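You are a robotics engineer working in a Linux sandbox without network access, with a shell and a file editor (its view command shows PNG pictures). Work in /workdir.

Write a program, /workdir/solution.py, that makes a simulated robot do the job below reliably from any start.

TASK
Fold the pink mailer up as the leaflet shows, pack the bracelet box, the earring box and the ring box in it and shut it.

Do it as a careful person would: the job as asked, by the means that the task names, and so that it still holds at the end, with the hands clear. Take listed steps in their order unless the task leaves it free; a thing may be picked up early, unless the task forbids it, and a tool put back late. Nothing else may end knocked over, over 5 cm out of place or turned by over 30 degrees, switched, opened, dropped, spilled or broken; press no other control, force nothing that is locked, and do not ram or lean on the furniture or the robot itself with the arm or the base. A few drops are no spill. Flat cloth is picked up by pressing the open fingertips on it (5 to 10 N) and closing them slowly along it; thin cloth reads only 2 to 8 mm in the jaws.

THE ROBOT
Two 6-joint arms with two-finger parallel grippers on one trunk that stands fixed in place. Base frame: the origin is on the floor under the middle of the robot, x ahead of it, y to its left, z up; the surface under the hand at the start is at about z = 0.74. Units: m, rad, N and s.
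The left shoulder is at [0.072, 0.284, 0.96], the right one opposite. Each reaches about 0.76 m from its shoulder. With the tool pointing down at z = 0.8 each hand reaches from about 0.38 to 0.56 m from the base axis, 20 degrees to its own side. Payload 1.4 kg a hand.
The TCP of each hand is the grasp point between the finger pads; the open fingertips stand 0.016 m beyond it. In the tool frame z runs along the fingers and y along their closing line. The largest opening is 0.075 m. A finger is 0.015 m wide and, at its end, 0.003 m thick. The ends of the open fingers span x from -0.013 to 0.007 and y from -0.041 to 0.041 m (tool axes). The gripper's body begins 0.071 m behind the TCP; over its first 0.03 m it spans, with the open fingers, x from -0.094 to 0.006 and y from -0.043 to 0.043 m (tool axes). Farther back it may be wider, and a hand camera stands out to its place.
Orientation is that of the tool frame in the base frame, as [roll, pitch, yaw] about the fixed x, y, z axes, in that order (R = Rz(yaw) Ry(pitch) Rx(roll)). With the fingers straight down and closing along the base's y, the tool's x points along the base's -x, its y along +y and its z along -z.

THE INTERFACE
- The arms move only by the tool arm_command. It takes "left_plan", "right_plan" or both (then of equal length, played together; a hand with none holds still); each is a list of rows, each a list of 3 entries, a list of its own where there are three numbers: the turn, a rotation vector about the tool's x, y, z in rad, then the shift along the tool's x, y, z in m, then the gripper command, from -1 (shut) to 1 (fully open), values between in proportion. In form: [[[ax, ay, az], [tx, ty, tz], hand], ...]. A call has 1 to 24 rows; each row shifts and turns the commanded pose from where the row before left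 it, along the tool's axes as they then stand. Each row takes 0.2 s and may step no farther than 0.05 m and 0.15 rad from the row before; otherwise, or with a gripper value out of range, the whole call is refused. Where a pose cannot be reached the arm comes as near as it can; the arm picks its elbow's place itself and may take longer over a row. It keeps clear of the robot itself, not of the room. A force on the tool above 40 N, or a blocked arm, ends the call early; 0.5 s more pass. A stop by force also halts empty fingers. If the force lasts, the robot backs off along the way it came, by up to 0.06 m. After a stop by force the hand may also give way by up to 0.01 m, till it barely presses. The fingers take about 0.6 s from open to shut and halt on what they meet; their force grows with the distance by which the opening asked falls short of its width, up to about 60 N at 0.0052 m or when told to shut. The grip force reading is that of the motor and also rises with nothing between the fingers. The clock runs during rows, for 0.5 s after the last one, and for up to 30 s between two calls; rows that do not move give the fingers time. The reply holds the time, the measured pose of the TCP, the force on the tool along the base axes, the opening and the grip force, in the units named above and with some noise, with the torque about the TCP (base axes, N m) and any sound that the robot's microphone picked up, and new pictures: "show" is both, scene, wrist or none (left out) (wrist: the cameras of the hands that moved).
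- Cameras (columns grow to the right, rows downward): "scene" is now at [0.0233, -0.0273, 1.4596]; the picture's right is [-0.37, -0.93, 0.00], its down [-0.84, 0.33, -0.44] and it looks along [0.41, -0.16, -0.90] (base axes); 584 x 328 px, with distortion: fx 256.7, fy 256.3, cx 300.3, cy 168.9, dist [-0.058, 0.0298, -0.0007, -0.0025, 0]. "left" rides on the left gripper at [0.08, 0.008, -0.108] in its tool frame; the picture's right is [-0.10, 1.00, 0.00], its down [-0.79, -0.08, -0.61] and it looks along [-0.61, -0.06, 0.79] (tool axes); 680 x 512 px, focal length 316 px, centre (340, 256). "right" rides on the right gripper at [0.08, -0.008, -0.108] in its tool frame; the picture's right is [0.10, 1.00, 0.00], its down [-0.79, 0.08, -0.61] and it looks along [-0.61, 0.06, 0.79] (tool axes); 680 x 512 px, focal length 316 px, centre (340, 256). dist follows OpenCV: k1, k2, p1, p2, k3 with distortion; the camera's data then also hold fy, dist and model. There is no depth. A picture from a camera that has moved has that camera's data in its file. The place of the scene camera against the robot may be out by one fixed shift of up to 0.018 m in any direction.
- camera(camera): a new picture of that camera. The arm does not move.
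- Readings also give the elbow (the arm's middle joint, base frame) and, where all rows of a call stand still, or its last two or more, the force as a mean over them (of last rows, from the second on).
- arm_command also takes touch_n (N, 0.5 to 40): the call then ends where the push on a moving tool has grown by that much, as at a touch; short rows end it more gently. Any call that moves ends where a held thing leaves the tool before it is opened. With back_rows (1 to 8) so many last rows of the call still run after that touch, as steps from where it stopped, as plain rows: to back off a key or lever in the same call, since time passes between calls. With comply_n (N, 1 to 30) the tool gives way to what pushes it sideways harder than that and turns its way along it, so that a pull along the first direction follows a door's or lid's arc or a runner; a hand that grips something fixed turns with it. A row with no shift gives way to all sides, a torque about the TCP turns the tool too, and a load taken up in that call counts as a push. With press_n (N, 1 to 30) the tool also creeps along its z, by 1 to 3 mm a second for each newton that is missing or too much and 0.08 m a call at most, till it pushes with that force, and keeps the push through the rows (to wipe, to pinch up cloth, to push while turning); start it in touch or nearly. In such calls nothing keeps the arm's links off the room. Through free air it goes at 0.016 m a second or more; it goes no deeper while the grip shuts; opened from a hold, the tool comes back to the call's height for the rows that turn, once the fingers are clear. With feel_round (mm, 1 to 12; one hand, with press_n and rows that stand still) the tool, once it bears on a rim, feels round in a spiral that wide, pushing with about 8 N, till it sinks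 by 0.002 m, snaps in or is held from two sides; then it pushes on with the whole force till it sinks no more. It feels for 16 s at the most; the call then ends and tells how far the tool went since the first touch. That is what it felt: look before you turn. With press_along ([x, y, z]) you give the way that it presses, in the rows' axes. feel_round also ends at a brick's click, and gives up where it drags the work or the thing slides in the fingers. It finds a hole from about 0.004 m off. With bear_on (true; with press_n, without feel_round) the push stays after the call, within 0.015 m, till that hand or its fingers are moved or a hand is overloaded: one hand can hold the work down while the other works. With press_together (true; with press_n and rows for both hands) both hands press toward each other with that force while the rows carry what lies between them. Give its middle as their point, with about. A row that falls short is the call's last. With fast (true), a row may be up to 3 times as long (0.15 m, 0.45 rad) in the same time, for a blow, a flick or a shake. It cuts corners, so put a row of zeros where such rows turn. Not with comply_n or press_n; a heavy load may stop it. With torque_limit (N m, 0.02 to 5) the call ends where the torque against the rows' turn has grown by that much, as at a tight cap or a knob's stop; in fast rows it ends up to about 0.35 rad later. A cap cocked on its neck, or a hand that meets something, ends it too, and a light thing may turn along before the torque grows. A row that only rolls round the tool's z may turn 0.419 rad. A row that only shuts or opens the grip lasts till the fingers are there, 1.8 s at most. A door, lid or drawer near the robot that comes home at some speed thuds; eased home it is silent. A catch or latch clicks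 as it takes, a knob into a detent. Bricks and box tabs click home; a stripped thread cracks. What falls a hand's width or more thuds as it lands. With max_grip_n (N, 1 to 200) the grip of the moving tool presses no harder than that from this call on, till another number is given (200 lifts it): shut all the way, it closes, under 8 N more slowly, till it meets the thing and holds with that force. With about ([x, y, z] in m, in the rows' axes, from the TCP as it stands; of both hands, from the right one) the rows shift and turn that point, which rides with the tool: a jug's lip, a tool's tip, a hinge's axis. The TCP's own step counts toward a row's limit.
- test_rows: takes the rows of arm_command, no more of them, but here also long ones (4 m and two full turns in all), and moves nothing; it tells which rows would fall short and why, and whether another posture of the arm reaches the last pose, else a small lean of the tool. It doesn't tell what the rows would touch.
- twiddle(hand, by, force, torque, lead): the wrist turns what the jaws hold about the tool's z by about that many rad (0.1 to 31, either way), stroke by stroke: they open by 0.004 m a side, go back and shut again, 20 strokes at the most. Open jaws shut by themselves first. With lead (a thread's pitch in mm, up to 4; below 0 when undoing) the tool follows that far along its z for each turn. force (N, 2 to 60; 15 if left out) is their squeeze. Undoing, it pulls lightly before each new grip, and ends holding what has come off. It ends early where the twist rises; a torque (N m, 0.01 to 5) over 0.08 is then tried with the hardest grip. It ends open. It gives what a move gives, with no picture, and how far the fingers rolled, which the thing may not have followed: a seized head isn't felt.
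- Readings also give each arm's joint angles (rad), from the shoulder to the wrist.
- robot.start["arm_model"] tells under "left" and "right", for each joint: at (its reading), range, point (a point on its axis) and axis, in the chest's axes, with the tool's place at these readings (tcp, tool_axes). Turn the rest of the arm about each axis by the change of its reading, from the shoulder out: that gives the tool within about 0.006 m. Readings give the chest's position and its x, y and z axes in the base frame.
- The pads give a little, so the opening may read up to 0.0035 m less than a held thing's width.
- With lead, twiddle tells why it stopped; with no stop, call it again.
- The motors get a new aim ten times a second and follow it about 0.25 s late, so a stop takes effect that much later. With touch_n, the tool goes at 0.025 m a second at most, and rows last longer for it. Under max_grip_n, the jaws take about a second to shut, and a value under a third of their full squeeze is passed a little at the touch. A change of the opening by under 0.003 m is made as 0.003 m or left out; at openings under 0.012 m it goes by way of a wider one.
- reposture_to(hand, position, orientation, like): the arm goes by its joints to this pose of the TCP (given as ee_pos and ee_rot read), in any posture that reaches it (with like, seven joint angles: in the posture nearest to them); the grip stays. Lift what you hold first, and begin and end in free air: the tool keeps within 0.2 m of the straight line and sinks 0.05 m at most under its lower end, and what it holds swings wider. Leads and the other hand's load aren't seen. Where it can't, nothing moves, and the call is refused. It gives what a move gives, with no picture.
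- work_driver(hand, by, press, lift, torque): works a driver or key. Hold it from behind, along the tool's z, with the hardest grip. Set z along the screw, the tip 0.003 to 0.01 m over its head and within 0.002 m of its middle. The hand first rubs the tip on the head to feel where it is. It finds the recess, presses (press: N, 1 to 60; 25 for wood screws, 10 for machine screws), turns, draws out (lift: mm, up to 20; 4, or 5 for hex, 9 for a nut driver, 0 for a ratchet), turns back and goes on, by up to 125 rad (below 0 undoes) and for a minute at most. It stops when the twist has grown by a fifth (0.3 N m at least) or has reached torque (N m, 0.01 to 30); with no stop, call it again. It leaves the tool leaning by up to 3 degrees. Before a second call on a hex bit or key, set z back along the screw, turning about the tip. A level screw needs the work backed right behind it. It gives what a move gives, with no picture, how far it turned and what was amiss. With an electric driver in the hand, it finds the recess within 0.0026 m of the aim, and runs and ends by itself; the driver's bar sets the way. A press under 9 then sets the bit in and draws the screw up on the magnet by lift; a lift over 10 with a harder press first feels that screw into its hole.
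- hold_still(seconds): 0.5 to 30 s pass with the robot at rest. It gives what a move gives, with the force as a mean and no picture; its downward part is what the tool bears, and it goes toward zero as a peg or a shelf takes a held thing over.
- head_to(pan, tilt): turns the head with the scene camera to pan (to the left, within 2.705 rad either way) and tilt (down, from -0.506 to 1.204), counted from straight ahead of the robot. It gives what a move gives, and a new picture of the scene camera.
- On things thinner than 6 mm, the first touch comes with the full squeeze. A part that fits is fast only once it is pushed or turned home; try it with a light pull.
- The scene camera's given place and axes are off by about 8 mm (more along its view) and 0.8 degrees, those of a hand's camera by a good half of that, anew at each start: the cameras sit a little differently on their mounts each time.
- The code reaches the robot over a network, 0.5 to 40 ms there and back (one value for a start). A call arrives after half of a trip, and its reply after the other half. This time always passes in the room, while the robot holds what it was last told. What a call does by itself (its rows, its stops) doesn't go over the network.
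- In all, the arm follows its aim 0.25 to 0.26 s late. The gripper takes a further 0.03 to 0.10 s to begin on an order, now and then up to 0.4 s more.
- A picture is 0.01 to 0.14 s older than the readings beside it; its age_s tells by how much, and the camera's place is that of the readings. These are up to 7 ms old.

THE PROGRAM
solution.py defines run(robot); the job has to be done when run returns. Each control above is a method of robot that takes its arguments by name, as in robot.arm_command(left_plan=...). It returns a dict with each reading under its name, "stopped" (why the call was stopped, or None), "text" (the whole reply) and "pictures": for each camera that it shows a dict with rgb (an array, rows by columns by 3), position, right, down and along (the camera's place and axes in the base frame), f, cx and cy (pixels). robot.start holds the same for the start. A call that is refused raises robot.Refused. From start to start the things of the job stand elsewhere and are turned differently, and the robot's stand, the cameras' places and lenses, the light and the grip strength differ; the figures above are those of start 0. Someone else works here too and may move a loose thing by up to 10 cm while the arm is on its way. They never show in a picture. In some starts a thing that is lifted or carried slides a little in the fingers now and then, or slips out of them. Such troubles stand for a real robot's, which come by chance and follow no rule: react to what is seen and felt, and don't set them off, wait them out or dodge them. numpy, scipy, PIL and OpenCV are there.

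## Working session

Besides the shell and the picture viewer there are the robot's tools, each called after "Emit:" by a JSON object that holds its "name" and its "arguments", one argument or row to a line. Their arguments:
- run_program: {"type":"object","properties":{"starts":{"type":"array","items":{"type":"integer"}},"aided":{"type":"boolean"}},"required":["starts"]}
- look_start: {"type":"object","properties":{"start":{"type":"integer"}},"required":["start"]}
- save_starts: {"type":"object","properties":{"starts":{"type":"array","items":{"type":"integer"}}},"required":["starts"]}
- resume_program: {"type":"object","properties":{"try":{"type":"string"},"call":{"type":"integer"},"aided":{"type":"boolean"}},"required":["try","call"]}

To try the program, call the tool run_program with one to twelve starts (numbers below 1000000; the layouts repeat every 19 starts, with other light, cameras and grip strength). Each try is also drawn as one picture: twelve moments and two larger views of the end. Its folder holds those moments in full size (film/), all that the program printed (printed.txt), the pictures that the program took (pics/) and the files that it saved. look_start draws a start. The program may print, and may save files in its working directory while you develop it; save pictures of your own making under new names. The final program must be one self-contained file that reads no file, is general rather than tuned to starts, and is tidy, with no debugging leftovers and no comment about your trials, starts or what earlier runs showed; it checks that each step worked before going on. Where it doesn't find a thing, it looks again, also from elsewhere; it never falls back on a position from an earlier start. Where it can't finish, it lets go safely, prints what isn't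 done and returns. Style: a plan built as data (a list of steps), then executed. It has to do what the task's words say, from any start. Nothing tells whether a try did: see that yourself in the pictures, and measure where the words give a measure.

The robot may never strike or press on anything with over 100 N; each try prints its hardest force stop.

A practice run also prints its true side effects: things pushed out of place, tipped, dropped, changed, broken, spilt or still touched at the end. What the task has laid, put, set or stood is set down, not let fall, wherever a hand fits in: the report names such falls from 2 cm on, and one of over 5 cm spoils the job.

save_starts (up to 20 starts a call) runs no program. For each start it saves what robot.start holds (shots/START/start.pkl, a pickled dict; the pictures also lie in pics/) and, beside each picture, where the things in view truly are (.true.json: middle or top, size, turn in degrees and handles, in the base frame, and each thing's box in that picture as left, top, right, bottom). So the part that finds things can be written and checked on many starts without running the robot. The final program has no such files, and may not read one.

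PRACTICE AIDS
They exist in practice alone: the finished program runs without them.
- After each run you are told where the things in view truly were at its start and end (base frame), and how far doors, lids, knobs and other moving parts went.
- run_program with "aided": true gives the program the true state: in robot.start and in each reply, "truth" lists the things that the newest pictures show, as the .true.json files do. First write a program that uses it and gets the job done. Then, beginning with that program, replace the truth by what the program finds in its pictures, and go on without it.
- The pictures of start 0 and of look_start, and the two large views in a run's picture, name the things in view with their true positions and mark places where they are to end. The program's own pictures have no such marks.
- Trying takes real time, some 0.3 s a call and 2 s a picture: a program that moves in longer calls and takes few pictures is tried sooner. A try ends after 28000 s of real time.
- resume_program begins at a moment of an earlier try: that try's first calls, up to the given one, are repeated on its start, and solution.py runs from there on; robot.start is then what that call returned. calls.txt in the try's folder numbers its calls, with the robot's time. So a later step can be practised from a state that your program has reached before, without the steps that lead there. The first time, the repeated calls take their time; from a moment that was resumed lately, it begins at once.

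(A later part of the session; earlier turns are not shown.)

```bash
cd /workdir && awk '/\[10\] roll/{p=1} p{print} /\[10\] slide/{if(p&&c++>0)exit}' runs/070_start4/dev.txt | cut -c1-230 | head -70; echo ======; awk '/\[10\] roll/{p=1} p{print} /\[11\] roll/{exit}' runs/070_start15/dev.txt | cut -c1-230 | head -45
```

```text
 703s #267 [10] roll the right side wall over and latch it (try 0)
    268 710s pinned  l(-11,40,4) F(3,-1,8) w0   :: 403,-16,6 
    269 713s pinned  l(-11,40,4) F(-4,3,12) w0   :: 403,-16,6 
    270 716s roll_side  r(-9,-209,3) F(5,-3,-4) w0   :: 403,-16,6 
    271 722s roll_side  r(-4,-114,87) F(2,-1,0) w57   :: 403,-16,6 Ri=31 Ro=78 Rt=8
    272 724s roll_side  r(3,-81,63) F(1,-1,3) w67   :: 403,-16,6 Rbe=99 Rfe=105 Ri=45 Ro=92 Rt=36
    273 726s pinned  l(-10,54,96) F(0,-1,-3) w0   :: 404,-15,6 Rbe=98 Rfe=102 Ri=44 Ro=92 Rt=36
    274 726s pinned repo l(-10,54,95) F(1,0,-1) w0   :: 404,-15,6 Rbe=98 Rfe=102 Ri=44 Ro=92 Rt=36
    275 732s back_wall_upright  l(50,75,134) F(8,-2,-2) w0   :: 405,-15,6 Rbe=97 Rfe=100 Ri=44 Ro=92 Rt=36
    276 733s back_wall_upright  l(51,74,75) F(-3,0,3) w0   :: 405,-15,6 Rbe=97 Rfe=100 Ri=44 Ro=92 Rt=36
    277 736s back_wall_upright  l(27,72,55) F(4,2,8) w0   :: 405,-15,6 Lbe=90 Rbe=90 Rfe=90 Ri=44 Ro=90 Rt=38 Rw=11 b=91
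    278 737s back_wall_upright  l(27,71,55) F(0,3,14) w0   :: 405,-15,6 Lbe=93 Rbe=90 Rfe=90 Ri=44 Ro=90 Rt=38 Rw=9 b=91
    279 741s roll_over  r(20,-82,34) F(0,-1,3) w35   :: 405,-15,6 Lbe=93 Rbe=90 Rfe=89 Ri=108 Ro=89 Rt=41 Rw=8 b=92
    280 744s roll_over  r(25,-88,25) F(-4,-2,2) w9   :: 405,-15,6 Lbe=94 Rbe=90 Rfe=90 Ri=123 Ro=90 Rt=56 Rw=10 b=92
    281 745s back_wall_upright  l(38,73,140) F(0,0,-2) w0   :: 405,-15,6 Rbe=90 Rfe=90 Ri=122 Ro=90 Rt=58 Rw=10 b=91
    282 746s back_wall_upright repo l(38,73,140) F(0,0,0) w0   :: 405,-15,6 Rbe=90 Rfe=90 Ri=122 Ro=90 Rt=58 Rw=11 b=91
    283 748s latch  r(26,-89,21) F(-2,-1,4) w15   :: 406,-19,6 Rbe=90 Rfe=90 Ri=120 Ro=90 Rt=52 Rw=16 b=84
    284 749s latch  r(26,-89,21) F(-1,0,4) w10   :: 406,-17,6 Rbe=90 Rfe=90 Ri=121 Ro=90 Rt=58 Rw=16 b=84
    285 751s latch  r(24,-91,17) F(-5,-2,24) w8   :: 406,-17,6 Rbe=90 Rfe=90 Ri=120 Ro=90 Rt=59 Rw=16 b=84
    286 752s latch  r(19,-93,11) F(0,1,25) w8   :: 406,-17,6 Rbe=90 Rfe=90 Ri=120 Ro=90 Rt=60 Rw=16 b=84
    287 753s latch  r(17,-93,10) F(1,-1,27) w8   :: 406,-17,6 Rbe=90 Rfe=90 Ri=120 Ro=90 Rt=60 Rw=16 b=84
    288 754s latch  r(16,-93,9) F(2,2,37) w8   :: 406,-17,6 Rbe=90 Rfe=90 Ri=119 Ro=90 Rt=60 Rw=16 b=84
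    289 755s latch  r(26,-90,23) F(2,1,-4) w8   :: 404,-17,6 Rbe=90 Rfe=90 Ri=119 Ro=90 Rt=60 Rw=16 b=84
    290 757s latch  r(25,-90,20) F(-2,-2,1) w13   :: 405,-19,6 Rbe=90 Rfe=90 Ri=120 Ro=90 Rt=54 Rw=16 b=83
    291 759s latch  r(26,-90,21) F(-1,-2,0) w8   :: 405,-17,5 Rbe=90 Rfe=90 Ri=121 Ro=90 Rt=58 Rw=16 b=83
    292 760s latch  r(23,-91,16) F(-3,-2,22) w8   :: 405,-17,5 Rbe=90 Rfe=90 Ri=120 Ro=90 Rt=60 Rw=16 b=83
    293 762s latch  r(19,-94,12) F(0,0,25) w8   :: 405,-17,5 Rbe=90 Rfe=90 Ri=119 Ro=90 Rt=60 Rw=16 b=83
    294 762s latch  r(16,-94,10) F(2,2,30) w8   :: 405,-17,5 Rbe=90 Rfe=90 Ri=119 Ro=90 Rt=61 Rw=16 b=83
    295 763s latch  r(15,-94,9) F(2,0,36) w8   :: 405,-17,5 Rbe=90 Rfe=90 Ri=119 Ro=90 Rt=61 Rw=16 b=83
    296 765s latch  r(24,-89,22) F(-1,-2,0) w8   :: 404,-18,5 Rbe=90 Rfe=90 Ri=118 Ro=90 Rt=61 Rw=16 b=83
    297 767s latch  r(24,-90,20) F(-2,-2,3) w15   :: 404,-20,6 Rbe=90 Rfe=90 Ri=117 Ro=90 Rt=56 Rw=16 b=82
    298 769s latch  r(24,-90,20) F(-1,-1,5) w9   :: 404,-18,6 Rbe=90 Rfe=90 Ri=120 Ro=90 Rt=60 Rw=16 b=82
    299 771s latch  r(22,-90,16) F(-1,0,21) w9   :: 404,-18,5 Rbe=90 Rfe=90 Ri=118 Ro=90 Rt=62 Rw=16 b=82
    300 772s latch  r(18,-93,12) F(2,1,24) w9   :: 403,-18,6 Rbe=90 Rfe=90 Ri=114 Ro=90 Rt=65 Rw=16 b=82
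    301 773s latch  r(15,-93,9) F(5,2,26) w9   :: 403,-18,6 Rbe=90 Rfe=90 Ri=113 Ro=90 Rt=67 Rw=16 b=82
    302 774s latch  r(14,-93,8) F(4,0,36) w9   :: 404,-18,5 Rbe=90 Rfe=90 Ri=111 Ro=90 Rt=69 Rw=16 b=82
    303 776s latch  r(24,-89,22) F(-1,-1,-2) w9   :: 403,-18,6 Rbe=90 Rfe=90 Ri=111 Ro=90 Rt=69 Rw=16 b=82
    304 778s latch  r(22,-90,101) F(0,0,-5) w50   :: 400,-40,7 Rbe=88 Ri=88 Ro=85 Rt=45 Rw=16 b=82
    305 782s survey  l(-10,215,150) F(3,1,-2) w0 r(-10,-217,150) F(-7,1,0) w8 s+r+l  :: 361,-155,9 Rfe=90 Ro=90 Rw=16 b=81
    306 797s find  l(-321,499,221) F(4,1,2) w75 r(-275,-259,221) F(3,0,0) w75 s+r+l  :: 281,-180,12 Lbe=84 Lfe=84 Rbe=84 Rfe=86 Ri=71 Ro=53 Rt=37 b=75 f=82
    307 801s survey  l(-37,343,150) F(-6,2,-1) w0 r(-37,-89,151) F(3,-1,1) w0 s+r+l  :: 281,-180,12 Lbe=84 Lfe=84 Rbe=84 Rfe=86 Ri=71 Ro=53 Rt=37 b=75 f=82
    308 814s find  l(-399,431,218) F(3,1,1) w75 r(28,-198,220) F(2,0,0) w75 s+r+l  :: 281,-180,12 Lbe=84 Lfe=84 Rbe=84 Rfe=86 Ri=71 Ro=53 Rt=37 Rw=16 b=75 f=82
    309 818s survey  l(-284,96,150) F(4,-1,0) w0 r(110,-79,151) F(-1,1,0) w0 s+r+l  :: 281,-180,12 Lfe=84 Li=24 Rbe=84 Rfe=86 Ri=71 Ro=53 Rt=37 Rw=16 b=75 f=82
   SURVEY FAILED the mailer cannot be made out
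   survey 37s #309 M 281,-180,12 err [ 30.5  27.4 -89.1] b=75+7 f=82-42 Lfe=84-107 Li=24-32 Rbe=84+37 Rfe=86+13 Ri=71+22 Rw=16-16 Ro=53+36 Rt=37+53 | Lbe=-16 lid=-15 OFF
 818s #309 [10] slide the mailer into place (try 0)
    310 835s pinned  r(-8,-47,6) F(0,-1,3) w0   :: 326,-146,29 Lbe=84 b=72
    311 838s pinned  r(-9,-46,2) F(1,-1,18) w0   :: 326,-146,29 Lbe=84 b=72
    312 840s slide_by_flap  l(-4,216,38) F(1,1,7) w30  left hand out of reach, approached as far as the arm can: row 9 (row 9: the arm would meet the robot's body; s :: 324,-166,30 Lbe=84 Li=16 b=70
   TROUBLE a hand fell short of its way
    313 843s let_go  l(18,268,84) F(0,-1,-2) w44   :: 324,-166,31 Li=17 b=70
    314 844s let_go repo l(18,268,84) F(0,0,0) w44   :: 324,-166,31 Li=17 b=70
    315 846s let_go  r(-15,-79,68) F(2,1,-2) w0   :: 324,-166,31 Li=17 b=70
    316 846s let_go repo r(-15,-79,68) F(0,0,-2) w0   :: 324,-166,31 Li=17 b=70
    317 849s let_go  l(36,320,133) F(0,-1,-3) w58   :: 324,-166,31 Li=17 b=70
    318 849s let_go repo l(36,320,133) F(1,1,1) w58   :: 324,-166,31 Li=17 b=70
    319 852s let_go  r(-17,-109,137) F(0,1,-2) w0   :: 324,-166,31 Li=17 b=70
    320 852s let_go repo r(-16,-109,137) F(0,0,-2) w0   :: 324,-166,31 Li=17 b=70
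    321 856s survey  l(37,323,149) F(1,0,-2) w0 r(38,-106,150) F(-4,2,0) w0 s+r+l  :: 324,-166,31 Li=17 b=70
    322 866s find  l(271,438,219) F(0,1,-1) w75 r(-236,-126,220) F(2,-1,1) w75 s+r+l  :: 324,-166,31 Lbe=84 Lfe=84 Ro=50 Rt=37 Rw=16 b=70 f=83
    323 870s survey  l(-23,324,149) F(2,-1,-1) w0 r(-22,-108,150) F(-5,2,-1) w0 s+r+l  :: 324,-171,32 Lfe=84 Ro=50 Rt=37 Rw=16 b=70 f=83 lid=-16
    324 879s find  l(-200,530,220) F(3,2,2) w75 r(-157,-227,220) F(2,-1,2) w75 s+r+l  :: 324,-171,32 Lbe=84 Lfe=84 Rbe=84 Ri=71 Ro=50 Rw=16 b=70 f=83
    325 883s survey  l(-22,327,149) F(6,0,0) w0 r(-21,-104,150) F(-3,1,0) w0 s+r+l  :: 324,-171,32 Lfe=84 Rbe=84 Rfe=85 Ri=71 Ro=50 Rw=16 b=70 f=83 lid=-16
   SURVEY FAILED the mailer cannot be made out
   survey 23s #325 M 324,-171,32 err [ 77.5  -5.9 -36.1] b=70+35 f=83-11 Lfe=84-84 lid=-16+36 Rbe=84-34 Rfe=85-85 Ri=71+13 Rw=16-30 Ro=50+72 Rt=37+26 | Lbe=21 Li=54 OFF
 883s #325 [10] slide the mailer into place (try 1)
======
 573s #204 [10] roll the right side wall over and latch it (try 0)
    205 580s pinned  l(-9,39,4) F(1,-1,8) w0   :: 410,-7,6 
    206 582s pinned  l(-10,39,4) F(-5,4,12) w0   :: 410,-7,6 
    207 586s roll_side  r(-8,-209,5) F(6,-3,-4) w0   :: 410,-7,6 
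    208 591s roll_side  r(-5,-110,86) F(4,-1,1) w65   :: 410,-7,6 Ri=48 Ro=72 Rt=11
    209 593s roll_side  r(3,-80,63) F(2,0,2) w67   :: 410,-7,6 Rbe=91 Ri=72 Ro=90 Rt=13
    210 595s pinned  l(-7,52,98) F(0,0,-3) w0   :: 410,-7,7 Rbe=91 Ri=72 Ro=90 Rt=12
    211 596s pinned repo l(-7,52,97) F(-1,1,0) w0   :: 410,-7,7 Rbe=91 Ri=72 Ro=90 Rt=12
    212 601s back_wall_upright  l(51,75,133) F(6,0,-1) w0   :: 411,-7,7 Rbe=90 Ri=73 Ro=90 Rt=12
    213 602s back_wall_upright  l(51,74,75) F(1,0,1) w0   :: 411,-6,7 Rbe=90 Ri=73 Ro=90 Rt=12
    214 605s back_wall_upright  l(25,71,55) F(3,1,7) w0   :: 411,-7,7 Lbe=90 Rbe=90 Ri=74 Ro=90 Rt=11 Rw=10 b=91
    215 606s back_wall_upright  l(25,71,54) F(1,1,13) w0   :: 411,-7,7 Lbe=91 Rbe=90 Ri=74 Ro=90 Rt=11 Rw=8 b=91
    216 610s roll_over  r(19,-81,34) F(-4,0,4) w35   :: 411,-7,7 Lbe=92 Rbe=90 Ri=133 Ro=90 Rt=10 Rw=6 b=92
    217 613s roll_over  r(25,-89,26) F(2,0,3) w10   :: 412,-7,7 Lbe=92 Rbe=90 Ri=125 Ro=90 Rt=51 Rw=8 b=92
    218 614s back_wall_upright  l(38,73,139) F(0,0,-2) w0   :: 413,-7,7 Rbe=90 Ri=122 Ro=90 Rt=58 Rw=9 b=91
    219 615s back_wall_upright repo l(38,73,139) F(1,0,0) w0   :: 413,-7,7 Rbe=90 Ri=122 Ro=90 Rt=58 Rw=10 b=91
    220 617s latch  r(27,-90,22) F(-2,-3,4) w14   :: 415,-10,7 Rbe=90 Ri=122 Ro=90 Rt=51 Rw=15 b=83
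    221 619s latch  r(26,-90,21) F(-2,-2,1) w9   :: 415,-8,6 Rbe=90 Ri=121 Ro=90 Rt=58 Rw=15 b=83
    222 621s latch  r(24,-92,17) F(0,1,15) w9   :: 415,-8,6 Rbe=90 Ri=119 Ro=90 Rt=61 Rw=15 b=83
    223 622s latch  r(20,-93,13) F(1,1,24) w9   :: 414,-8,6 Rbe=90 Ri=115 Ro=90 Rt=65 Rw=15 b=83
    224 623s latch  r(18,-94,9) F(6,4,23) w9   :: 415,-8,6 Rbe=90 Ri=112 Ro=90 Rt=68 Rw=15 b=83
    225 624s latch  r(16,-95,8) F(4,2,31) w9   :: 415,-8,6 Rbe=90 Ri=107 Ro=90 Rt=73 Rw=15 b=83
    226 625s latch  r(16,-95,7) F(6,2,36) w9   :: 415,-8,6 Rbe=90 Ri=104 Ro=90 Rt=76 Rw=15 b=83
    227 627s latch  r(26,-90,22) F(1,0,-1) w9   :: 414,-8,6 Rbe=90 Ri=104 Ro=90 Rt=77 Rw=15 b=83
    228 628s latch  r(24,-90,19) F(0,0,3) w15   :: 414,-8,6 Rbe=90 Ri=108 Ro=90 Rt=71 Rw=15 b=83
    229 630s latch  r(23,-90,19) F(-2,-2,0) w9   :: 414,-8,6 Rbe=90 Ri=109 Ro=90 Rt=71 Rw=15 b=83
    230 632s latch  r(21,-92,15) F(-2,0,21) w9   :: 414,-7,6 Rbe=90 Ri=109 Ro=90 Rt=71 Rw=15 b=83
    231 633s latch  r(17,-94,10) F(2,1,26) w9   :: 414,-8,6 Rbe=90 Ri=109 Ro=90 Rt=71 Rw=15 b=83
    232 634s latch  r(15,-95,8) F(3,3,28) w9   :: 414,-8,6 Rbe=90 Ri=108 Ro=90 Rt=72 Rw=15 b=83
    233 634s latch  r(13,-95,7) F(4,2,36) w9   :: 414,-8,6 Rbe=90 Ri=108 Ro=90 Rt=72 Rw=15 b=83
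    234 636s latch  r(24,-90,20) F(2,0,-1) w9   :: 413,-8,6 Rbe=90 Ri=108 Ro=90 Rt=73 Rw=15 b=83
    235 638s latch  r(24,-90,19) F(-2,-1,4) w15   :: 413,-10,7 Rbe=90 Ri=108 Ro=90 Rt=65 Rw=15 b=83
    236 639s latch  r(25,-90,19) F(-3,-2,1) w9   :: 413,-7,7 Rbe=90 Ri=114 Ro=90 Rt=66 Rw=15 b=83
    237 641s latch  r(22,-91,15) F(0,0,21) w9   :: 413,-7,7 Rbe=90 Ri=111 Ro=90 Rt=69 Rw=15 b=83
    238 642s latch  r(18,-93,11) F(2,1,24) w9   :: 413,-7,7 Rbe=90 Ri=105 Ro=90 Rt=75 Rw=15 b=83
    239 643s latch  r(15,-94,7) F(0,-1,28) w9   :: 413,-7,7 Rbe=90 Ri=102 Ro=90 Rt=78 Rw=15 b=83
    240 644s latch  r(14,-94,6) F(3,1,34) w9  heard: click, click :: 413,-8,6 Rbe=90 Ri=100 Ro=90 Rt=80 Rw=15 b=83
    241 645s latch  r(24,-91,20) F(-2,-1,0) w9   :: 411,-8,7 Rbe=90 Ri=97 Ro=90 Rt=83 Rw=15 b=87 f=87
    242 648s latch  r(23,-91,101) F(0,0,-3) w50   :: 411,-8,7 Rbe=90 Ri=97 Ro=90 Rt=82 Rw=15 b=87
    243 652s survey  l(-10,215,151) F(6,2,0) w0 r(-10,-216,149) F(-6,1,-1) w0 s+r+l  :: 411,-8,7 Rbe=90 Ri=97 Ro=90 Rt=82 Rw=15
   survey 7s #243 M 411,-8,7 err [-0.4  0.2 -0.3] Lbe=85 Lfe=85+4 Li=18 Rbe=90 Rfe=90 Ri=97 Rw=15 Ro=90 Rt=82 | b=86 f=83 lid=-15 
 652s #243 [11] roll the left side wall over and latch it (try 0)
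```

```bash
cd /workdir && awk '/\[11\] roll/{p=1} p{print} /\[12\] slide/{exit}' runs/070_start15/dev.txt | cut -c1-200 | head -45; ls runs | tr '\n' ' '; grep -l -i "click" runs/*/printed.txt runs/*/dev.txt 2>/dev/null | tr '\n' ' '
```

```text
 652s #243 [11] roll the left side wall over and latch it (try 0)
    244 664s pinned  r(-11,-39,4) F(3,0,8) w0   :: 411,-8,7 f=88
    245 666s pinned  r(-11,-39,3) F(-2,-3,14) w0   :: 411,-8,7 f=88
    246 669s roll_side  l(-7,209,5) F(2,3,-2) w0   :: 411,-8,7 f=88
    247 674s roll_side  l(-3,113,87) F(1,1,-1) w63   :: 411,-8,7 Li=33 Lo=79 Lt=8 f=88
    248 677s roll_side  l(4,82,64) F(-3,2,4) w66   :: 411,-8,7 Li=52 Lo=90 Lt=30 f=88
    249 681s roll_over  l(20,82,33) F(-3,2,3) w35   :: 411,-8,7 Li=117 Lo=88 Lt=31 f=88
    250 684s roll_over  l(25,89,25) F(-1,-2,5) w9   :: 411,-8,7 Li=124 Lo=90 Lt=54 f=88
    251 685s latch  l(26,87,22) F(-4,3,5) w15   :: 411,-8,7 Li=125 Lo=90 Lt=46 f=88
    252 688s latch  l(26,89,21) F(-2,3,3) w10   :: 411,-8,7 Li=123 Lo=90 Lt=54 f=88
    253 689s latch  l(25,91,17) F(-3,2,24) w9   :: 411,-8,7 Li=118 Lo=90 Lt=61 f=88
    254 690s latch  l(21,95,11) F(4,-6,26) w9   :: 411,-7,7 Li=118 Lo=90 Lt=61 f=88
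    255 691s latch  l(20,96,9) F(6,-6,36) w9   :: 411,-7,7 Li=118 Lo=90 Lt=61 f=88
    256 693s latch  l(26,90,21) F(2,-1,-6) w9   :: 410,-7,7 Li=118 Lo=90 Lt=62 f=88
    257 694s latch  l(26,87,21) F(-2,1,4) w15   :: 410,-7,7 Li=118 Lo=90 Lt=54 f=88
    258 696s latch  l(26,89,20) F(-1,0,1) w9   :: 410,-7,7 Li=120 Lo=90 Lt=58 f=88
    259 698s latch  l(24,91,16) F(0,0,22) w9   :: 410,-7,7 Li=114 Lo=90 Lt=66 f=88
    260 699s latch  l(21,95,11) F(2,-3,25) w9   :: 410,-7,7 Li=105 Lo=90 Lt=75 f=88
    261 700s latch  l(21,96,9) F(3,-6,28) w9   :: 410,-7,7 Li=102 Lo=90 Lt=78 f=88
    262 700s latch  l(20,97,8) F(6,-6,33) w10  heard: click, click :: 410,-7,7 Li=100 Lo=90 Lt=81 f=88
    263 702s latch  l(25,89,20) F(2,0,-3) w9   :: 409,-7,7 Li=98 Lo=90 Lt=82 f=89
    264 704s latch  l(24,91,100) F(0,1,-3) w50   :: 409,-7,7 Li=98 Lo=90 Lt=81 f=89
    265 706s pinned  r(-8,-53,96) F(1,1,-3) w0   :: 409,-7,7 Li=98 Lo=90 Lt=81
    266 706s pinned repo r(-8,-53,96) F(-1,-1,0) w0   :: 409,-7,7 Li=98 Lo=90 Lt=81
    267 710s survey  l(-12,215,149) F(-5,-1,-1) w0 r(-11,-214,151) F(-6,0,0) w0 s+r+l  :: 409,-7,7 Li=98 Lo=90 Lt=81
   survey 7s #267 M 409,-7,7 err [-0.1  0.4  0.1] Lbe=90 Li=98 Lo=90 Lt=81 Rbe=90 Rfe=90 Ri=98 Rw=15 Ro=90 Rt=82 | b=87 f=84 lid=-13 
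 710s #267 [12] slide the mailer into place (try 0)
002_start13 003_start14 004_start13 005_start13 006_start13 007_start6 007_start7 007_start9 008_start13 009_start13 010_start13 011_start13 012_start13 013_start13 014_start13 015_start13 016_start13 017_start13 018_start13 019_start13 020_start13 021_start13 022_start13 023_start13 024_start13 025_start13 026_start13 027_start13 028_start13 029_start13 030_start13 030_start5 031_start13 032_start13 033_start13 034_start13 035_start13 036_start13 037_start13 038_start13 039_start13 040_start13 041_start13 042_start13 043_start13 044_start13 045_start13 046_start13 047_start13 048_start13 049_start13 050_start13 051_start13 052_start13 053_start13 054_start13 055_start13 056_start13 057_start13 058_start13 059_start13 060_start13 061_start13 062_start13 063_start13 064_start13 065_start13 066_start13 067_start1 067_start15 067_start6 068_start1 068_start15 068_start4 068_start6 068_start9 069_start15 069_start6 070_start1 070_start15 070_start16 070_start18 070_start4 070_start6 runs/057_start13/printed.txt runs/060_start13/printed.txt runs/061_start13/printed.txt runs/069_start6/dev.txt runs/070_start15/dev.txt 
```

```bash
cd /workdir && ls dev dev/* | head -100; sed -n 1,80p dev/h_local.py
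```

```text
dev/all.sh
dev/ana.py
dev/arm1.py
dev/arm2.py
dev/arm3.py
dev/arm4.py
dev/ba.py
dev/ba2.py
dev/build.py
dev/col.py
dev/col2.py
dev/core.py
dev/crop.py
dev/devlib.py
dev/dry.py
dev/e1.py
dev/e10.py
dev/e11.py
dev/e12.py
dev/e13.py
dev/e14.py
dev/e15.py
dev/e16.py
dev/e17.py
dev/e18.py
dev/e19.py
dev/e2.py
dev/e20.py
dev/e21.py
dev/e22.py
dev/e23.py
dev/e24.py
dev/e25.py
dev/e26.py
dev/e27.py
dev/e28.py
dev/e29.py
dev/e3.py
dev/e30.py
dev/e31.py
dev/e32.py
dev/e33.py
dev/e34.py
dev/e35.py
dev/e36.py
dev/e37.py
dev/e38.py
dev/e39.py
dev/e4.py
dev/e5.py
dev/e6.py
dev/e7.py
dev/e8.py
dev/e9.py
dev/ed.py
dev/f2
dev/f3
dev/f4
dev/flt
dev/folds.py
dev/folds_old1.py
dev/folds_old2.py
dev/folds_old3.py
dev/folds_old4.py
dev/folds_old5.py
dev/folds_old6.py
dev/g1.py
dev/g2.py
dev/g3.py
dev/g4.py
dev/geo.py
dev/geo1.py
dev/h_dry.py
dev/h_local.py
dev/h_real.py
dev/handpic.py
dev/keep.py
dev/kin.py
dev/l1.py
dev/l10.py
dev/l11.py
dev/l12.py
dev/l2.py
dev/l3.py
dev/l4.py
dev/l5.py
dev/l6.py
dev/l7.py
dev/l8.py
dev/l9.py
dev/lay.py
dev/lay2.py
dev/lg.py
dev/lib0.py
dev/loc.py
dev/mk.py
dev/mk.sh
dev/mont.py
dev/panels.py
dev/r1.py
#!/usr/bin/env python3
# h_local.py key=value...: the program on my own model, seeing by truth.  layout=k first=i last=j
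import sys,os,time,pickle,numpy as np
import sim,build,lay2
G={'__name__':'sol'};exec(compile(build.source()+open('/workdir/dev/truth.py').read(),'sol','exec'),G);globals().update({k:v for k,v in G.items() if k[0]!='_'})
Arm.SAG=np.zeros(6)
kw=dict(layout=13,first=1,last=99,verbose=0,gsm=4e-7,muf=.6,views=((200,30),),front=185,noise=0,state=None,snap=())
for a in sys.argv[1:]:
    k,v=a.split('=',1);kw[k]=eval(v)
O={k:kw.pop(k) for k in('layout','first','last','verbose','views','front','noise','state','snap')}
m,b=lay2.layout(O['layout']);b={n:v or (420,330,20) for n,v in b.items()};b.update(kw.pop('put',{}))
SIDE={s+k:v for s in('left','right') for k,v in {' inner wall':95,' outer wall':89,' wall top':84,' front ear':90,' back ear':90}.items()}
PRE={'tray':dict(mailer=(380,0,0),latched=('right','left'),rest={'right lid wing':14,'back wall':88,'lid':-15,'front wall':88,**SIDE}),
     'ears':dict(mailer=(400,0,0),rest={'right lid wing':18,'back wall':79,'lid':-15,'front wall':83,'right inner wall':20,'left inner wall':20,'right front ear':85,'left front ear':85,'right back ear':85,'left back ear':85}),
     'lips':dict(mailer=(310,0,-10),rest={'right lid wing':17,'right inner wall':18,'left inner wall':18}),None:dict(mailer=m)}[O['state']]
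kw={**PRE,**kw,'rest':{**PRE.get('rest',{}),**kw.get('rest',{})}}
robot=sim.Sim(boxes=[(BOXES[n],(*v[:2],740+BOXES[n][2]/2,v[2])) for n,v in b.items()],**kw)
HAND=np.r_[np.concatenate([f*(1,g,1)+(0,g*20,0) for f in sim.FING for g in(1,-1)]),sim.box(-94,6,-47,47,-85,-62),sim.box(60,115,-30,30,-145,-90)]
LOW=[];rng=np.random.default_rng(kw.get('seed',0))
class Local(Rig):
    touch=set()
    def see(s):
        o=robot.reply();s.mailer.pose=true_mailer(o).nudged(O['noise']*rng.normal(size=6)*(1,1,0,0,0,.3));s.mailer.angles.update({n:a+O['noise']*rng.normal() for n,a in true_angles(o).items()})
        for n,bx in s.boxes.items(): bx.pose=true_box(o,n)
    def views(s,reply): return [None]
    def track(s,views,expected): s.see();return True
    def approach(s,arm,spot): s.go(arm,spot,WAIT)
    def find(s,thing): s.see()
    def interpolate(s,ways,frame,step,twist):
        rows,aims=super().interpolate(ways,frame,step,twist)
        for a in rows:
            for p,op in rows[a]:
                P=HAND.copy();P[:-16,1]+=np.sign(P[:-16,1])*(op/2-20);w=(s.mailer.pose.inverse()@p)@P;LOW.extend((STEP,*x) for x in w[w[:,2]<26])
        return rows,aims
    def move(s,ways,*k,show=None,**kw):
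        o=super().move(ways,*k,show='x' if any(x in STEP for x in O['snap']) else None,**kw);t=robot.contacts()
        if O['verbose']:
            f=sys._getframe(1)
            while f.f_code.co_name in('go','move'): f=f.f_back
            print('   ',f.f_code.co_name,*['%s(%s) F(%s) w%.0f'%(a.side[0],I(s.mailer.pose.inverse()@(a.pose@TIP)),I(a.force),a.width) for a in ways],fmt(true_angles(o)),t,*([xyy(true_mailer(o).inverse()@true_box(o,n)) for n in s.packed] if O['verbose']>1 else []))
        s.touch|={x.split(':')[0] for x in t.split() if 'KEEP' in x or '!' in x or 'box' in x or any(p in x for p in('cam','wrist','motor','bar','fore','upper'))}
        return o
Thing.search=lambda *a,**k:False
def look_at(rig,arm,box,spot,frame):
    rig.go(arm,spot,WAIT,frame=frame);box.pose=true_box(robot.reply(),box.name)
G['look_at']=look_at
def logged(step):
    def action(rig):
        global STEP;STEP=step.name;t=robot.d.time
        try: step.action(rig)
        finally:
            o=robot.reply();print('%4.0f %3.0fs %s: M%s'%(t,robot.d.time-t,step.name,xyy(true_mailer(o))),fmt({n:a for n,a in true_angles(o).items() if not(rig.latched(n.split()[0]) if n.split()[0] in SIDES and 'wing' not in n else 0)}),*sorted(rig.touch),*([xyy(true_mailer(o).inverse()@true_box(o,n) if 'pack' in STEP else true_box(o,n)) for n in BOXES] if 'box' in STEP else []),flush=True);rig.touch=set()
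    return step._replace(action=action,needs=[logged(x) for x in step.needs])
os.chdir('/tmp');STEP='';rig=Local(robot);rig.table_front=O['front'];rig.bare_table=((MAP[...,0]>O['front'])&(MAP[...,0]<560)&(MAP[...,1]<415)&(MAP[...,1]>-540)).astype(np.uint8);rig.see();rig.survey()
t0=time.time()
try:
    for i,step in enumerate(make_plan()):
        if O['first']<=i<=O['last']: carry_out(rig,logged(step))
except Trouble as t: print('STOPPED',t)
finally:
    if robot.shots: robot.picture(O['views'])
    pickle.dump(LOW,open('/tmp/low.pkl','wb'));print('end %.0fs real %.0fs'%(robot.d.time,time.time()-t0))
```

```bash
cd /workdir && grep -n "latch\|roll_over" runs/069_start6/dev.txt | cut -c1-170 | head -70; cat dev/sim.py | head -150
```

```text
296: 634s #236 [10] roll the right side wall over and latch it (try 0)
308:    248 671s roll_over  r(21,-81,35) F(-3,-2,4) w35  
309:    249 674s roll_over  r(26,-88,25) F(1,1,1) w8  
312:    252 683s latch  r(26,-89,21) F(0,1,3) w15  
313:    253 685s latch  r(26,-89,20) F(0,1,5) w8  
314:    254 686s latch  r(24,-91,17) F(-3,0,19) w8  
315:    255 688s latch  r(21,-93,13) F(-3,-2,26) w8  
316:    256 688s latch  r(18,-94,9) F(3,4,25) w8  
317:    257 689s latch  r(17,-94,8) F(4,2,32) w8  
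318:    258 691s latch  r(26,-90,22) F(2,2,-5) w8  
319:    259 692s latch  r(25,-90,20) F(-2,0,4) w15  
320:    260 694s latch  r(25,-89,20) F(-1,-1,2) w9  
321:    261 696s latch  r(23,-91,16) F(-3,0,19) w9  
322:    262 697s latch  r(19,-93,11) F(-1,1,27) w9  
323:    263 698s latch  r(17,-94,9) F(1,1,24) w9  
324:    264 699s latch  r(16,-94,8) F(1,0,32) w9  
325:    265 701s latch  r(24,-90,21) F(-1,0,-2) w9  
326:    266 702s latch  r(23,-90,19) F(-3,-2,4) w15  
327:    267 704s latch  r(23,-89,19) F(-2,-2,4) w9  
328:    268 706s latch  r(22,-91,15) F(-1,0,22) w9  
329:    269 707s latch  r(17,-92,11) F(-1,-1,25) w9  
330:    270 708s latch  r(16,-94,7) F(4,3,26) w9  
331:    271 709s latch  r(15,-95,6) F(2,2,31) w9  
332:    272 711s latch  r(24,-91,19) F(0,0,-1) w9  heard: click, click
333:    273 713s latch  r(24,-89,99) F(0,0,-4) w50  
336: 717s #274 [11] roll the left side wall over and latch it (try 0)
342:    280 744s roll_over  l(22,80,35) F(0,2,4) w35  
343:    281 747s roll_over  l(25,88,26) F(3,-3,0) w9  
344:    282 748s latch  l(26,87,22) F(-2,-1,5) w15  
345:    283 751s latch  l(26,88,22) F(-1,1,3) w11  
346:    284 752s latch  l(23,90,15) F(1,-4,14) w9  
347:    285 754s latch  l(20,92,10) F(1,-4,26) w9  
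348:    286 754s latch  l(18,93,7) F(2,-2,29) w10  
349:    287 756s latch  l(16,93,6) F(6,-8,31) w10  
350:    288 757s latch  l(24,90,20) F(1,0,-2) w9  
351:    289 759s latch  l(25,88,20) F(-1,1,4) w15  
352:    290 761s latch  l(25,90,20) F(-1,0,2) w9  
353:    291 762s latch  l(23,91,15) F(-2,-1,22) w9  
354:    292 764s latch  l(19,93,10) F(4,-5,26) w9  
355:    293 764s latch  l(17,94,6) F(4,-6,30) w9  
356:    294 765s latch  l(16,94,5) F(6,-9,34) w9  
357:    295 767s latch  l(23,91,20) F(1,0,-4) w9  heard: click, click
358:    296 769s latch  l(24,91,101) F(1,0,-3) w50  
# my own rough model of the robot and the blank, for planning
import mujoco,pickle,numpy as np,cv2
from scipy.spatial import ConvexHull
from scipy.spatial.transform import Rotation as Rot
import core; from core import *
exec(open('/workdir/dev/panels.py').read())
S=lambda a:' '.join('%.6g'%v for v in np.ravel(a))
def box(x0,x1,y0,y1,z0,z1): return np.array([(x,y,z) for x in(x0,x1) for y in(y0,y1) for z in(z0,z1)],float)
def rod(a,b,r):
    d=unit(b-a);u=unit(np.cross(d,(.3,.5,.8)));v=np.cross(d,u);t=np.linspace(0,2*np.pi,10)[:-1]
    ring=r*(np.outer(np.cos(t),u)+np.outer(np.sin(t),v));return np.r_[a+ring,b+ring]
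def sl(z,x0,x1,t): return [(x,y,z) for x in(x0,x1) for y in(0,t)]
FING=[np.array(sl(16,-6,6,3)+sl(4,-13,6.5,5),float),np.array(sl(4,-13,6.5,5)+sl(-25,-41,7,12),float),np.array(sl(-25,-41,7,12)+sl(-45,-74,7,22)+sl(-62,-94,7,22),float)]
STIFF={'front wall':20,'back wall':20,'lid':18,'tuck flap':10,'ear':6.0,'wing':6.5,'wall top':19}
PARTS=('body','motor','cam','wrist','wrist2','p1','m1','p2','m2')
class Refused(Exception): pass
class Sim:
    Refused=Refused
    def __init__(s,mailer=(380,0,0),rest={},muf=.8,muc=.5,err=0,seed=0,latched=(),neg=-170,boxes=(),upper={},top=14.5,hard=.03,gsm=6e-7):
        STIFF['wall top']=top;s.hard=hard
        st=pickle.load(open('/workdir/shots/13/start.pkl','rb'));s.start=st;s.nbox=len(boxes);s.rng=np.random.default_rng(seed);s.err=err
        core.Arm.SAG=np.zeros(6);s.arms={k:Arm(k,st) for k in('left','right')};meshes=[];s.shapes={}
        def geom(name,v,fr,col,ct=1,ca=1,mass=0,pr=0):
            meshes.append(f'<mesh name="{name}" vertex="{S(v/1e3)}"/>');s.shapes[name]=(v,ConvexHull(v).simplices,col)
            return f'<geom name="{name}" type="mesh" mesh="{name}" friction="{fr} .002 0" contype="{ct}" conaffinity="{ca}" mass="{mass}" priority="{pr}"/>'
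        W='';act='';eq=''
        for k,a in s.arms.items():
            K=k[0].upper();ct,ca=(2,5) if k=='left' else (4,3);P=a.points;T=a.tool;col=(200,160,120) if k=='left' else (120,180,120)
            G=lambda n,v,fr=.6:geom(K+n,v,fr,col,ct,ca,pr=2)
            cen=np.r_[(P[:4]+P[1:5])/2,[P[5],T@(-40,0,-100)]]
            for j in range(6):
                W+=f'<body name="{K}{j}" gravcomp="1"><inertial pos="{S(cen[j]/1e3)}" mass="{max(.2,a.MASSES[j])}" diaginertia=".002 .002 .002"/><joint name="{K}{j}" pos="{S(P[j]/1e3)}" axis="{S(a.axes[j])}" armature="{.03 if j<3 else .004}" damping="{(6,12,6,.9,.8,.4)[j]}" frictionloss="{(.3,.8,.35,.06,.05,.04)[j]}" solimpfriction=".99 .999 .001" solreffriction=".004 1"/>'
                act+=f'<position joint="{K}{j}" kp="{(100,250,100,20,17,10)[j]}"/>'
                if j==1: W+=G('upper',rod(P[1],P[2],38))
                if j==2: W+=G('fore',rod(P[2]+(P[3]-P[2])*.1,P[3],35))
                if j==3: W+=G('wrist',rod(P[3]-a.axes[3]*35,P[3]+a.axes[3]*35,32))+G('wrist2',rod(P[4]-a.axes[4]*10,P[4]+a.axes[4]*70,30))
            W+=G('body',T@box(-94,6,-47,47,-85,-62))+G('motor',T@rod(vec(-44,0,-85),vec(-44,0,-195),28))+G('cam',T@(box(-21,21,-21,21,-21,21)@ry(-37).T+(88,8*a.sign,-118)))+G('bar',T@rod(vec(-20,0,-140),vec(80,0,-140),7))
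            for n,g in(('p',1),('m',-1)):
                W+=f'<body name="{K}{n}" gravcomp="1"><inertial pos="{S(T@(0,0,-40)/1e3)}" mass=".1" diaginertia="1e-4 1e-4 1e-4"/><joint name="{K}{n}" type="slide" axis="{S(T.rot[:,1]*g)}" range="0 .0375" armature=".5" damping="60" solreflimit=".004 1"/>'
                W+=''.join(G(n+str(i),T@(f*(1,g,1)),muf) for i,f in enumerate(FING))+'</body>'
            act+=f'<position joint="{K}p" kp="40000" forcerange="-120 120"/>';eq+=f'<joint joint1="{K}p" joint2="{K}m" solref=".003 1" solimp=".99 .999 .001"/>'
            W+='</body>'*6
        def panel(n):
            par,c,u,o=PANELS[n];v=np.array([(x,y,z) for x,y in o for z in(0,3)]);area=ConvexHull(o).volume
            if n.endswith('ear'): v[:,0]=np.sign(v[:,0])*np.maximum(abs(v[:,0]),60.2)
            k=next((v_ for k_,v_ in STIFF.items() if n.endswith(k_)),12.3)*.0573
            j='<freejoint/>' if not par else f'<joint name="{n}" pos="{S(c/1e3)}" axis="{S(np.cross(u,UP))}" stiffness="{k}" damping="{k*.012}" frictionloss="{k*.01}" solimpfriction=".9999 .9999 .001" solreffriction=".004 1" armature="5e-5" range="{np.radians(neg)} 3" solreflimit=".004 1"/>'
            return f'<body name="{n}">'+j+geom(n,v,muc,(190,150,240),mass=area*gsm*(1.5 if not par else 1))+''.join(panel(m) for m in PANELS if PANELS[m][0]==n)+'</body>'
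        W+=panel('base')+geom('table',box(180,900,-600,600,700,740),.65,(150,200,220),pr=1)
        for i,(sz,at) in enumerate(boxes): W+=f'<body name="box{i}" pos="{S(np.array(at[:3])/1e3)}" euler="0 0 {np.radians(at[3])}"><freejoint/>'+geom('box%d'%i,box(*np.outer(sz,(-.5,.5)).ravel()),.5,(200,200,0),mass=.03)+'</body>'
        ex=""+"".join(f'<exclude body1="base" body2="{d} inner wall"/>' for d in('left','right'))
        s.m=m=mujoco.MjModel.from_xml_string(f'<mujoco><compiler angle="radian"/><option timestep=".001" integrator="implicitfast" cone="elliptic" impratio="10"/><default><geom solref=".003 1" solimp=".97 .995 .001"/></default><asset>{"".join(meshes)}</asset><worldbody>{W}</worldbody><contact>{ex}</contact><equality>{eq}</equality><actuator>{act}</actuator></mujoco>')
        s.d=d=mujoco.MjData(m);s.d2=mujoco.MjData(m);s.names=[n for n in PANELS if n!='base'];s.hq=np.array([m.joint(n).qposadr[0] for n in s.names]);s.bq=m.jnt_qposadr[m.body('base').jntadr[0]]
        M=on_table(*mailer);d.qpos[s.bq:s.bq+7]=np.r_[M.at/1e3,Rot.from_matrix(M.rot).as_quat(scalar_first=True)]
        r0=np.array([rest.get(n,0) for n in s.names],float);d.qpos[s.hq]=np.radians(r0);s.hj=np.array([m.joint(n).id for n in s.names]);s.hd=m.jnt_dofadr[s.hj];s.k0=m.jnt_stiffness[s.hj].copy();s.c=np.where(r0>75,.65,.55);s.set=np.array([upper.get(n,r) for n,r in zip(s.names,r0)],float)/s.c;s.worn=abs(s.set);s.latched=set(latched);s.cmd={};s.shots=[];s.touch={};s.peak=np.zeros(len(s.hq));s.off={}
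        for i,(k,a) in enumerate(s.arms.items()):
            q=a.solve(Pose((250,a.sign*380,976),DOWN),a.joints)[0];s.cmd[k]=[a.chain(q)[0],q,75.];s.off[k]=s.rng.normal(size=6)*err*vec(.12,.1,.12,.15,.15,.3)
            d.qpos[8*i:8*i+8]=np.r_[np.radians(q-a.zero+s.off[k]),.0375,.0375];d.ctrl[7*i:7*i+7]=d.qpos[8*i:8*i+7]
        s.run(300);s.start=dict(st,**s.reply(),local=s);s.start['pictures']=st['pictures'];s.touch={}
    def run(s,n,goal=None):
        m,d=s.m,s.d
        if goal is not None: d.ctrl[6::7]=np.where(goal[6::7]>d.qpos[6:16:8],np.maximum(d.ctrl[6::7],d.qpos[6:16:8]),d.ctrl[6::7])
        c0=d.ctrl.copy();f=np.zeros(6)
        for i in range(0,n,10):
            if goal is not None:
                c=c0+(goal-c0)*(i+10)/n;c[6::7]=d.ctrl[6::7]+np.clip(goal[6::7]-d.ctrl[6::7],-.0007,.0007);d.ctrl[:]=c
            q=d.qpos[s.hq];y=.216;s.peak=np.maximum(s.peak,np.degrees(q))
            qd=np.degrees(q);s.set=np.where(qd-10.5>s.set,qd-10.5,np.where(qd+10.5<s.c*s.set*.5,(qd+10.5)/np.where(qd>-10.5,s.c*.5,1),s.set));s.worn=np.maximum(s.worn,abs(s.set));s.c=np.minimum(.65,s.c+.00012*((s.set>3)&(qd>s.set+5)))
            band=.6+.059*s.worn;kk=s.k0*(10.5+s.hard*s.worn)/(10.5+(1-s.c)*s.worn+2*band-1.2)
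            m.qpos_spring[s.hq]=np.radians(s.c*s.set-np.sign(s.set)*(band-.6));m.jnt_stiffness[s.hj]=kk;m.dof_frictionloss[s.hd]=kk*np.radians(band)
            for side in('left','right'):
                ix=[s.names.index(side+n) for n in(' outer wall',' wall top',' inner wall')]
                if side not in s.latched and q[ix[1]]+q[ix[2]]+q[ix[0]]>4.67 and q[ix[1]]>1.4: s.latched.add(side);s.heard='heard: click, click'
                if side in s.latched:
                    m.qpos_spring[s.hq[ix]]=np.radians([89.6,84,95.5])
                    for j in ix: m.joint(s.names[j]).stiffness=6;m.joint(s.names[j]).damping=.1
            mujoco.mj_step(m,d,10)
            if i%50==0:
                for j in range(d.ncon):
                    a,b=sorted((m.geom(d.contact[j].geom1).name,m.geom(d.contact[j].geom2).name))
                    if a=='table' or b=='table' and a[0] not in 'LR' or a=='base' and b[:3]=='box': continue
                    mujoco.mj_contactForce(m,d,j,f)
                    if f[0]>.3: s.touch[a,b]=max(s.touch.get((a,b),0),f[0])
    def reply(s):
        d=s.d;o=dict(stopped=None,text='',pictures={},time_s=d.time,dry2=1)
        for i,(k,a) in enumerate(s.arms.items()):
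            q=np.degrees(d.qpos[8*i:8*i+6])+a.zero-s.off[k];T,P,A=a.chain(q);J=np.r_[np.cross(A,(T.at-P)/1e3).T,A.T]
            o.update({k+'_ee_pos':T.at/1e3,k+'_ee_rot':Rot.from_matrix(T.rot).as_euler('xyz'),k+'_joint angles':np.insert(np.radians(q),2,0),k+'_width':2*d.qpos[8*i+6],k+'_wrist_force':-np.linalg.solve(J.T,d.actuator_force[7*i:7*i+6])[:3],k+'_torque':-np.linalg.solve(J.T,d.actuator_force[7*i:7*i+6])[3:],k+'_grip_force':-d.actuator_force[7*i+6]/2})
        R=d.body('base').xmat.reshape(3,3)
        o['truth']=[dict(name='pink mailer',centre=d.body('base').xpos.copy(),yaw=np.degrees(np.arctan2(R[1,0],R[0,0]))-90,tilt=np.degrees(np.arccos(min(1,R[2,2]))))]+[dict(name='pink mailer '+n,now=np.degrees(d.qpos[j]),pivot=d.xanchor[s.m.joint(n).id].copy()) for n,j in zip(s.names,s.hq)]
        for i,n in zip(range(s.nbox),('bracelet box','earring box','ring box')):
            b=d.body('box%d'%i);R=b.xmat.reshape(3,3);o['truth'].append(dict(name=n,centre=b.xpos.copy(),yaw=np.degrees(np.arctan2(R[1,0],R[0,0])),tilt=np.degrees(np.arccos(min(1,R[2,2])))))
        return o
    def reposture_to(s,hand,position,orientation,like):
        T=Pose(1e3*np.array(position),Rot.from_euler('xyz',orientation).as_matrix());a=s.arms[hand];i=list(s.arms).index(hand);q=a.solve(T,s.cmd[hand][1])[0];s.cmd[hand][:2]=T,q
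        goal=s.d.ctrl.copy();goal[7*i:7*i+6]=np.radians(q-a.zero+s.off[hand]);s.run(500,goal);return s.reply()
    bear={};heard=''
    def arm_command(s,show=None,max_grip_n=None,press_n=None,bear_on=False,**kw):
        s.bear={k:v for k,v in s.bear.items() if k+'_plan' not in kw}
        if press_n: s.bear.update({k:(press_n+2,s.cmd[k][0].rot@np.array(kw['press_along'])) for k in s.arms if k+'_plan' in kw})
        o=s.rows(show,max_grip_n,**kw)
        if press_n and not bear_on: s.bear={k:v for k,v in s.bear.items() if k+'_plan' not in kw}
        return o
    def rows(s,show,max_grip_n,**kw):
        n=max(len(kw.get(k+'_plan',[])) for k in s.arms);text=''
        for r in range(n):
            goal=s.d.ctrl.copy();shut=False
            for i,(k,a) in enumerate(s.arms.items()):
                if k in s.bear:
                    s.cmd[k][0]=s.cmd[k][0].shifted(s.bear[k][1]*np.clip(.2*(s.bear[k][0]+s.reply()[k+'_wrist_force']@s.bear[k][1]),-4,4));s.cmd[k][1]=a.solve(*s.cmd[k][:2])[0];goal[7*i:7*i+6]=np.radians(s.cmd[k][1]-a.zero+s.off[k])
                if k+'_plan' in kw:
                    if max_grip_n and (s.cmd[k][2]>0 or 2*max_grip_n>-s.m.actuator_forcerange[7*i+6,0]): s.m.actuator_forcerange[7*i+6]=(-2*min(60,max_grip_n),120)
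                    t,sh,g=kw[k+'_plan'][r];assert np.linalg.norm(t)<=.15 and np.linalg.norm(sh)<=.05
                    T=s.cmd[k][0]@Pose(1e3*np.array(sh),exp_rot(np.degrees(t)));q,e=a.solve(T,s.cmd[k][1]);w=(g+1)*37.5
                    shut|=w!=s.cmd[k][2] and np.linalg.norm(sh)<1e-5 and np.linalg.norm(t)<1e-4;s.cmd[k]=[T,q,w]
                    if e>2: text='out of reach'
                    goal[7*i:7*i+7]=np.r_[np.radians(q-a.zero+s.off[k]),(w if w else -5)/2e3]
            s.run(700 if shut else 200,goal)
            s.d2.qpos[:]=s.d.qpos;s.d2.qpos[:6]=goal[:6];s.d2.qpos[8:14]=goal[7:13];mujoco.mj_kinematics(s.m,s.d2)
            for nm,(v,_,_) in s.shapes.items():
                if nm[0] in'LR' and nm[1:] not in('upper','fore'):
                    b=s.d2.body(s.m.geom(nm).bodyid[0]);w=v@b.xmat.reshape(3,3).T+b.xpos*1e3;cam=nm[1:] in('cam','bar');w=w[w[:,2]<(845 if cam else 890)]
                    if len(w) and w[:,0].min()<(156 if cam else 184): s.touch[nm,'KEEP']=max(s.touch.get((nm,'KEEP'),0),(156 if cam else 184)-w[:,0].min())
            near=min((1e3*mujoco.mj_geomDistance(s.m,s.d2,s.m.geom('L'+a).id,s.m.geom('R'+b).id,.03,None) or 30,a,b) for a in PARTS for b in PARTS)
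            if near[0]<20: s.touch['L'+near[1],'R'+near[2]+'!']=max(s.touch.get(('L'+near[1],'R'+near[2]+'!'),0),20-near[0])
        s.run(400,goal);o=s.reply();o['text']=text+s.heard;s.heard=''
        if show: s.snap()
        return o
    def camera(s,camera): return s.reply()
    def hold_still(s,seconds): s.run(int(min(seconds,10)*1000));return s.reply()
    def head_to(s,**k): return s.reply()
    def contacts(s):
        ab=lambda n:n if n[0] in 'LR' else ''.join(w[0] for w in n.split()) if ' ' in n else n
        t=' '.join('%s~%s:%.0f'%(ab(a),ab(b),f) for (a,b),f in sorted(s.touch.items()));s.touch={};return t
    def snap(s,tag=''):
        tri=[];d=s.d
        for n,(v,fs,col) in s.shapes.items():
            if n in('table','plate') or n[1:] in('upper','fore','wrist','wrist2'): continue
            b=d.body(s.m.geom(n).bodyid[0]);w=v@b.xmat.reshape(3,3).T+b.xpos*1e3;tri+=[(w[f],col) for f in fs]
        s.shots.append((tri,d.body('base').xpos*1e3))
    def picture(s,views=((200,30),),size=230,span=380,cols=6):
        ims=[];c=s.shots[0][1]+(0,0,70)
        for i,(tri,_) in enumerate(s.shots):
            col_=[]
            for az,el in views:
                e=rz(az)@ry(-el)@vec(1,0,0);r=unit(np.cross(UP,e));R=np.array([r,np.cross(r,e),e]);im=np.full((size,size,3),235,np.uint8);zb=np.full((size,size),-1e9)
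                for w,col in tri:
                    p=(w-c)@R.T*size/span;p[:,:2]+=size/2;n=np.cross(p[1]-p[0],p[2]-p[0])
                    if abs(n[2])<1e-6: continue
                    mk=np.zeros((size,size),np.uint8);cv2.fillConvexPoly(mk,(p[:,:2]*16).astype(np.int32),1,shift=4);y,x=np.nonzero(mk)
```

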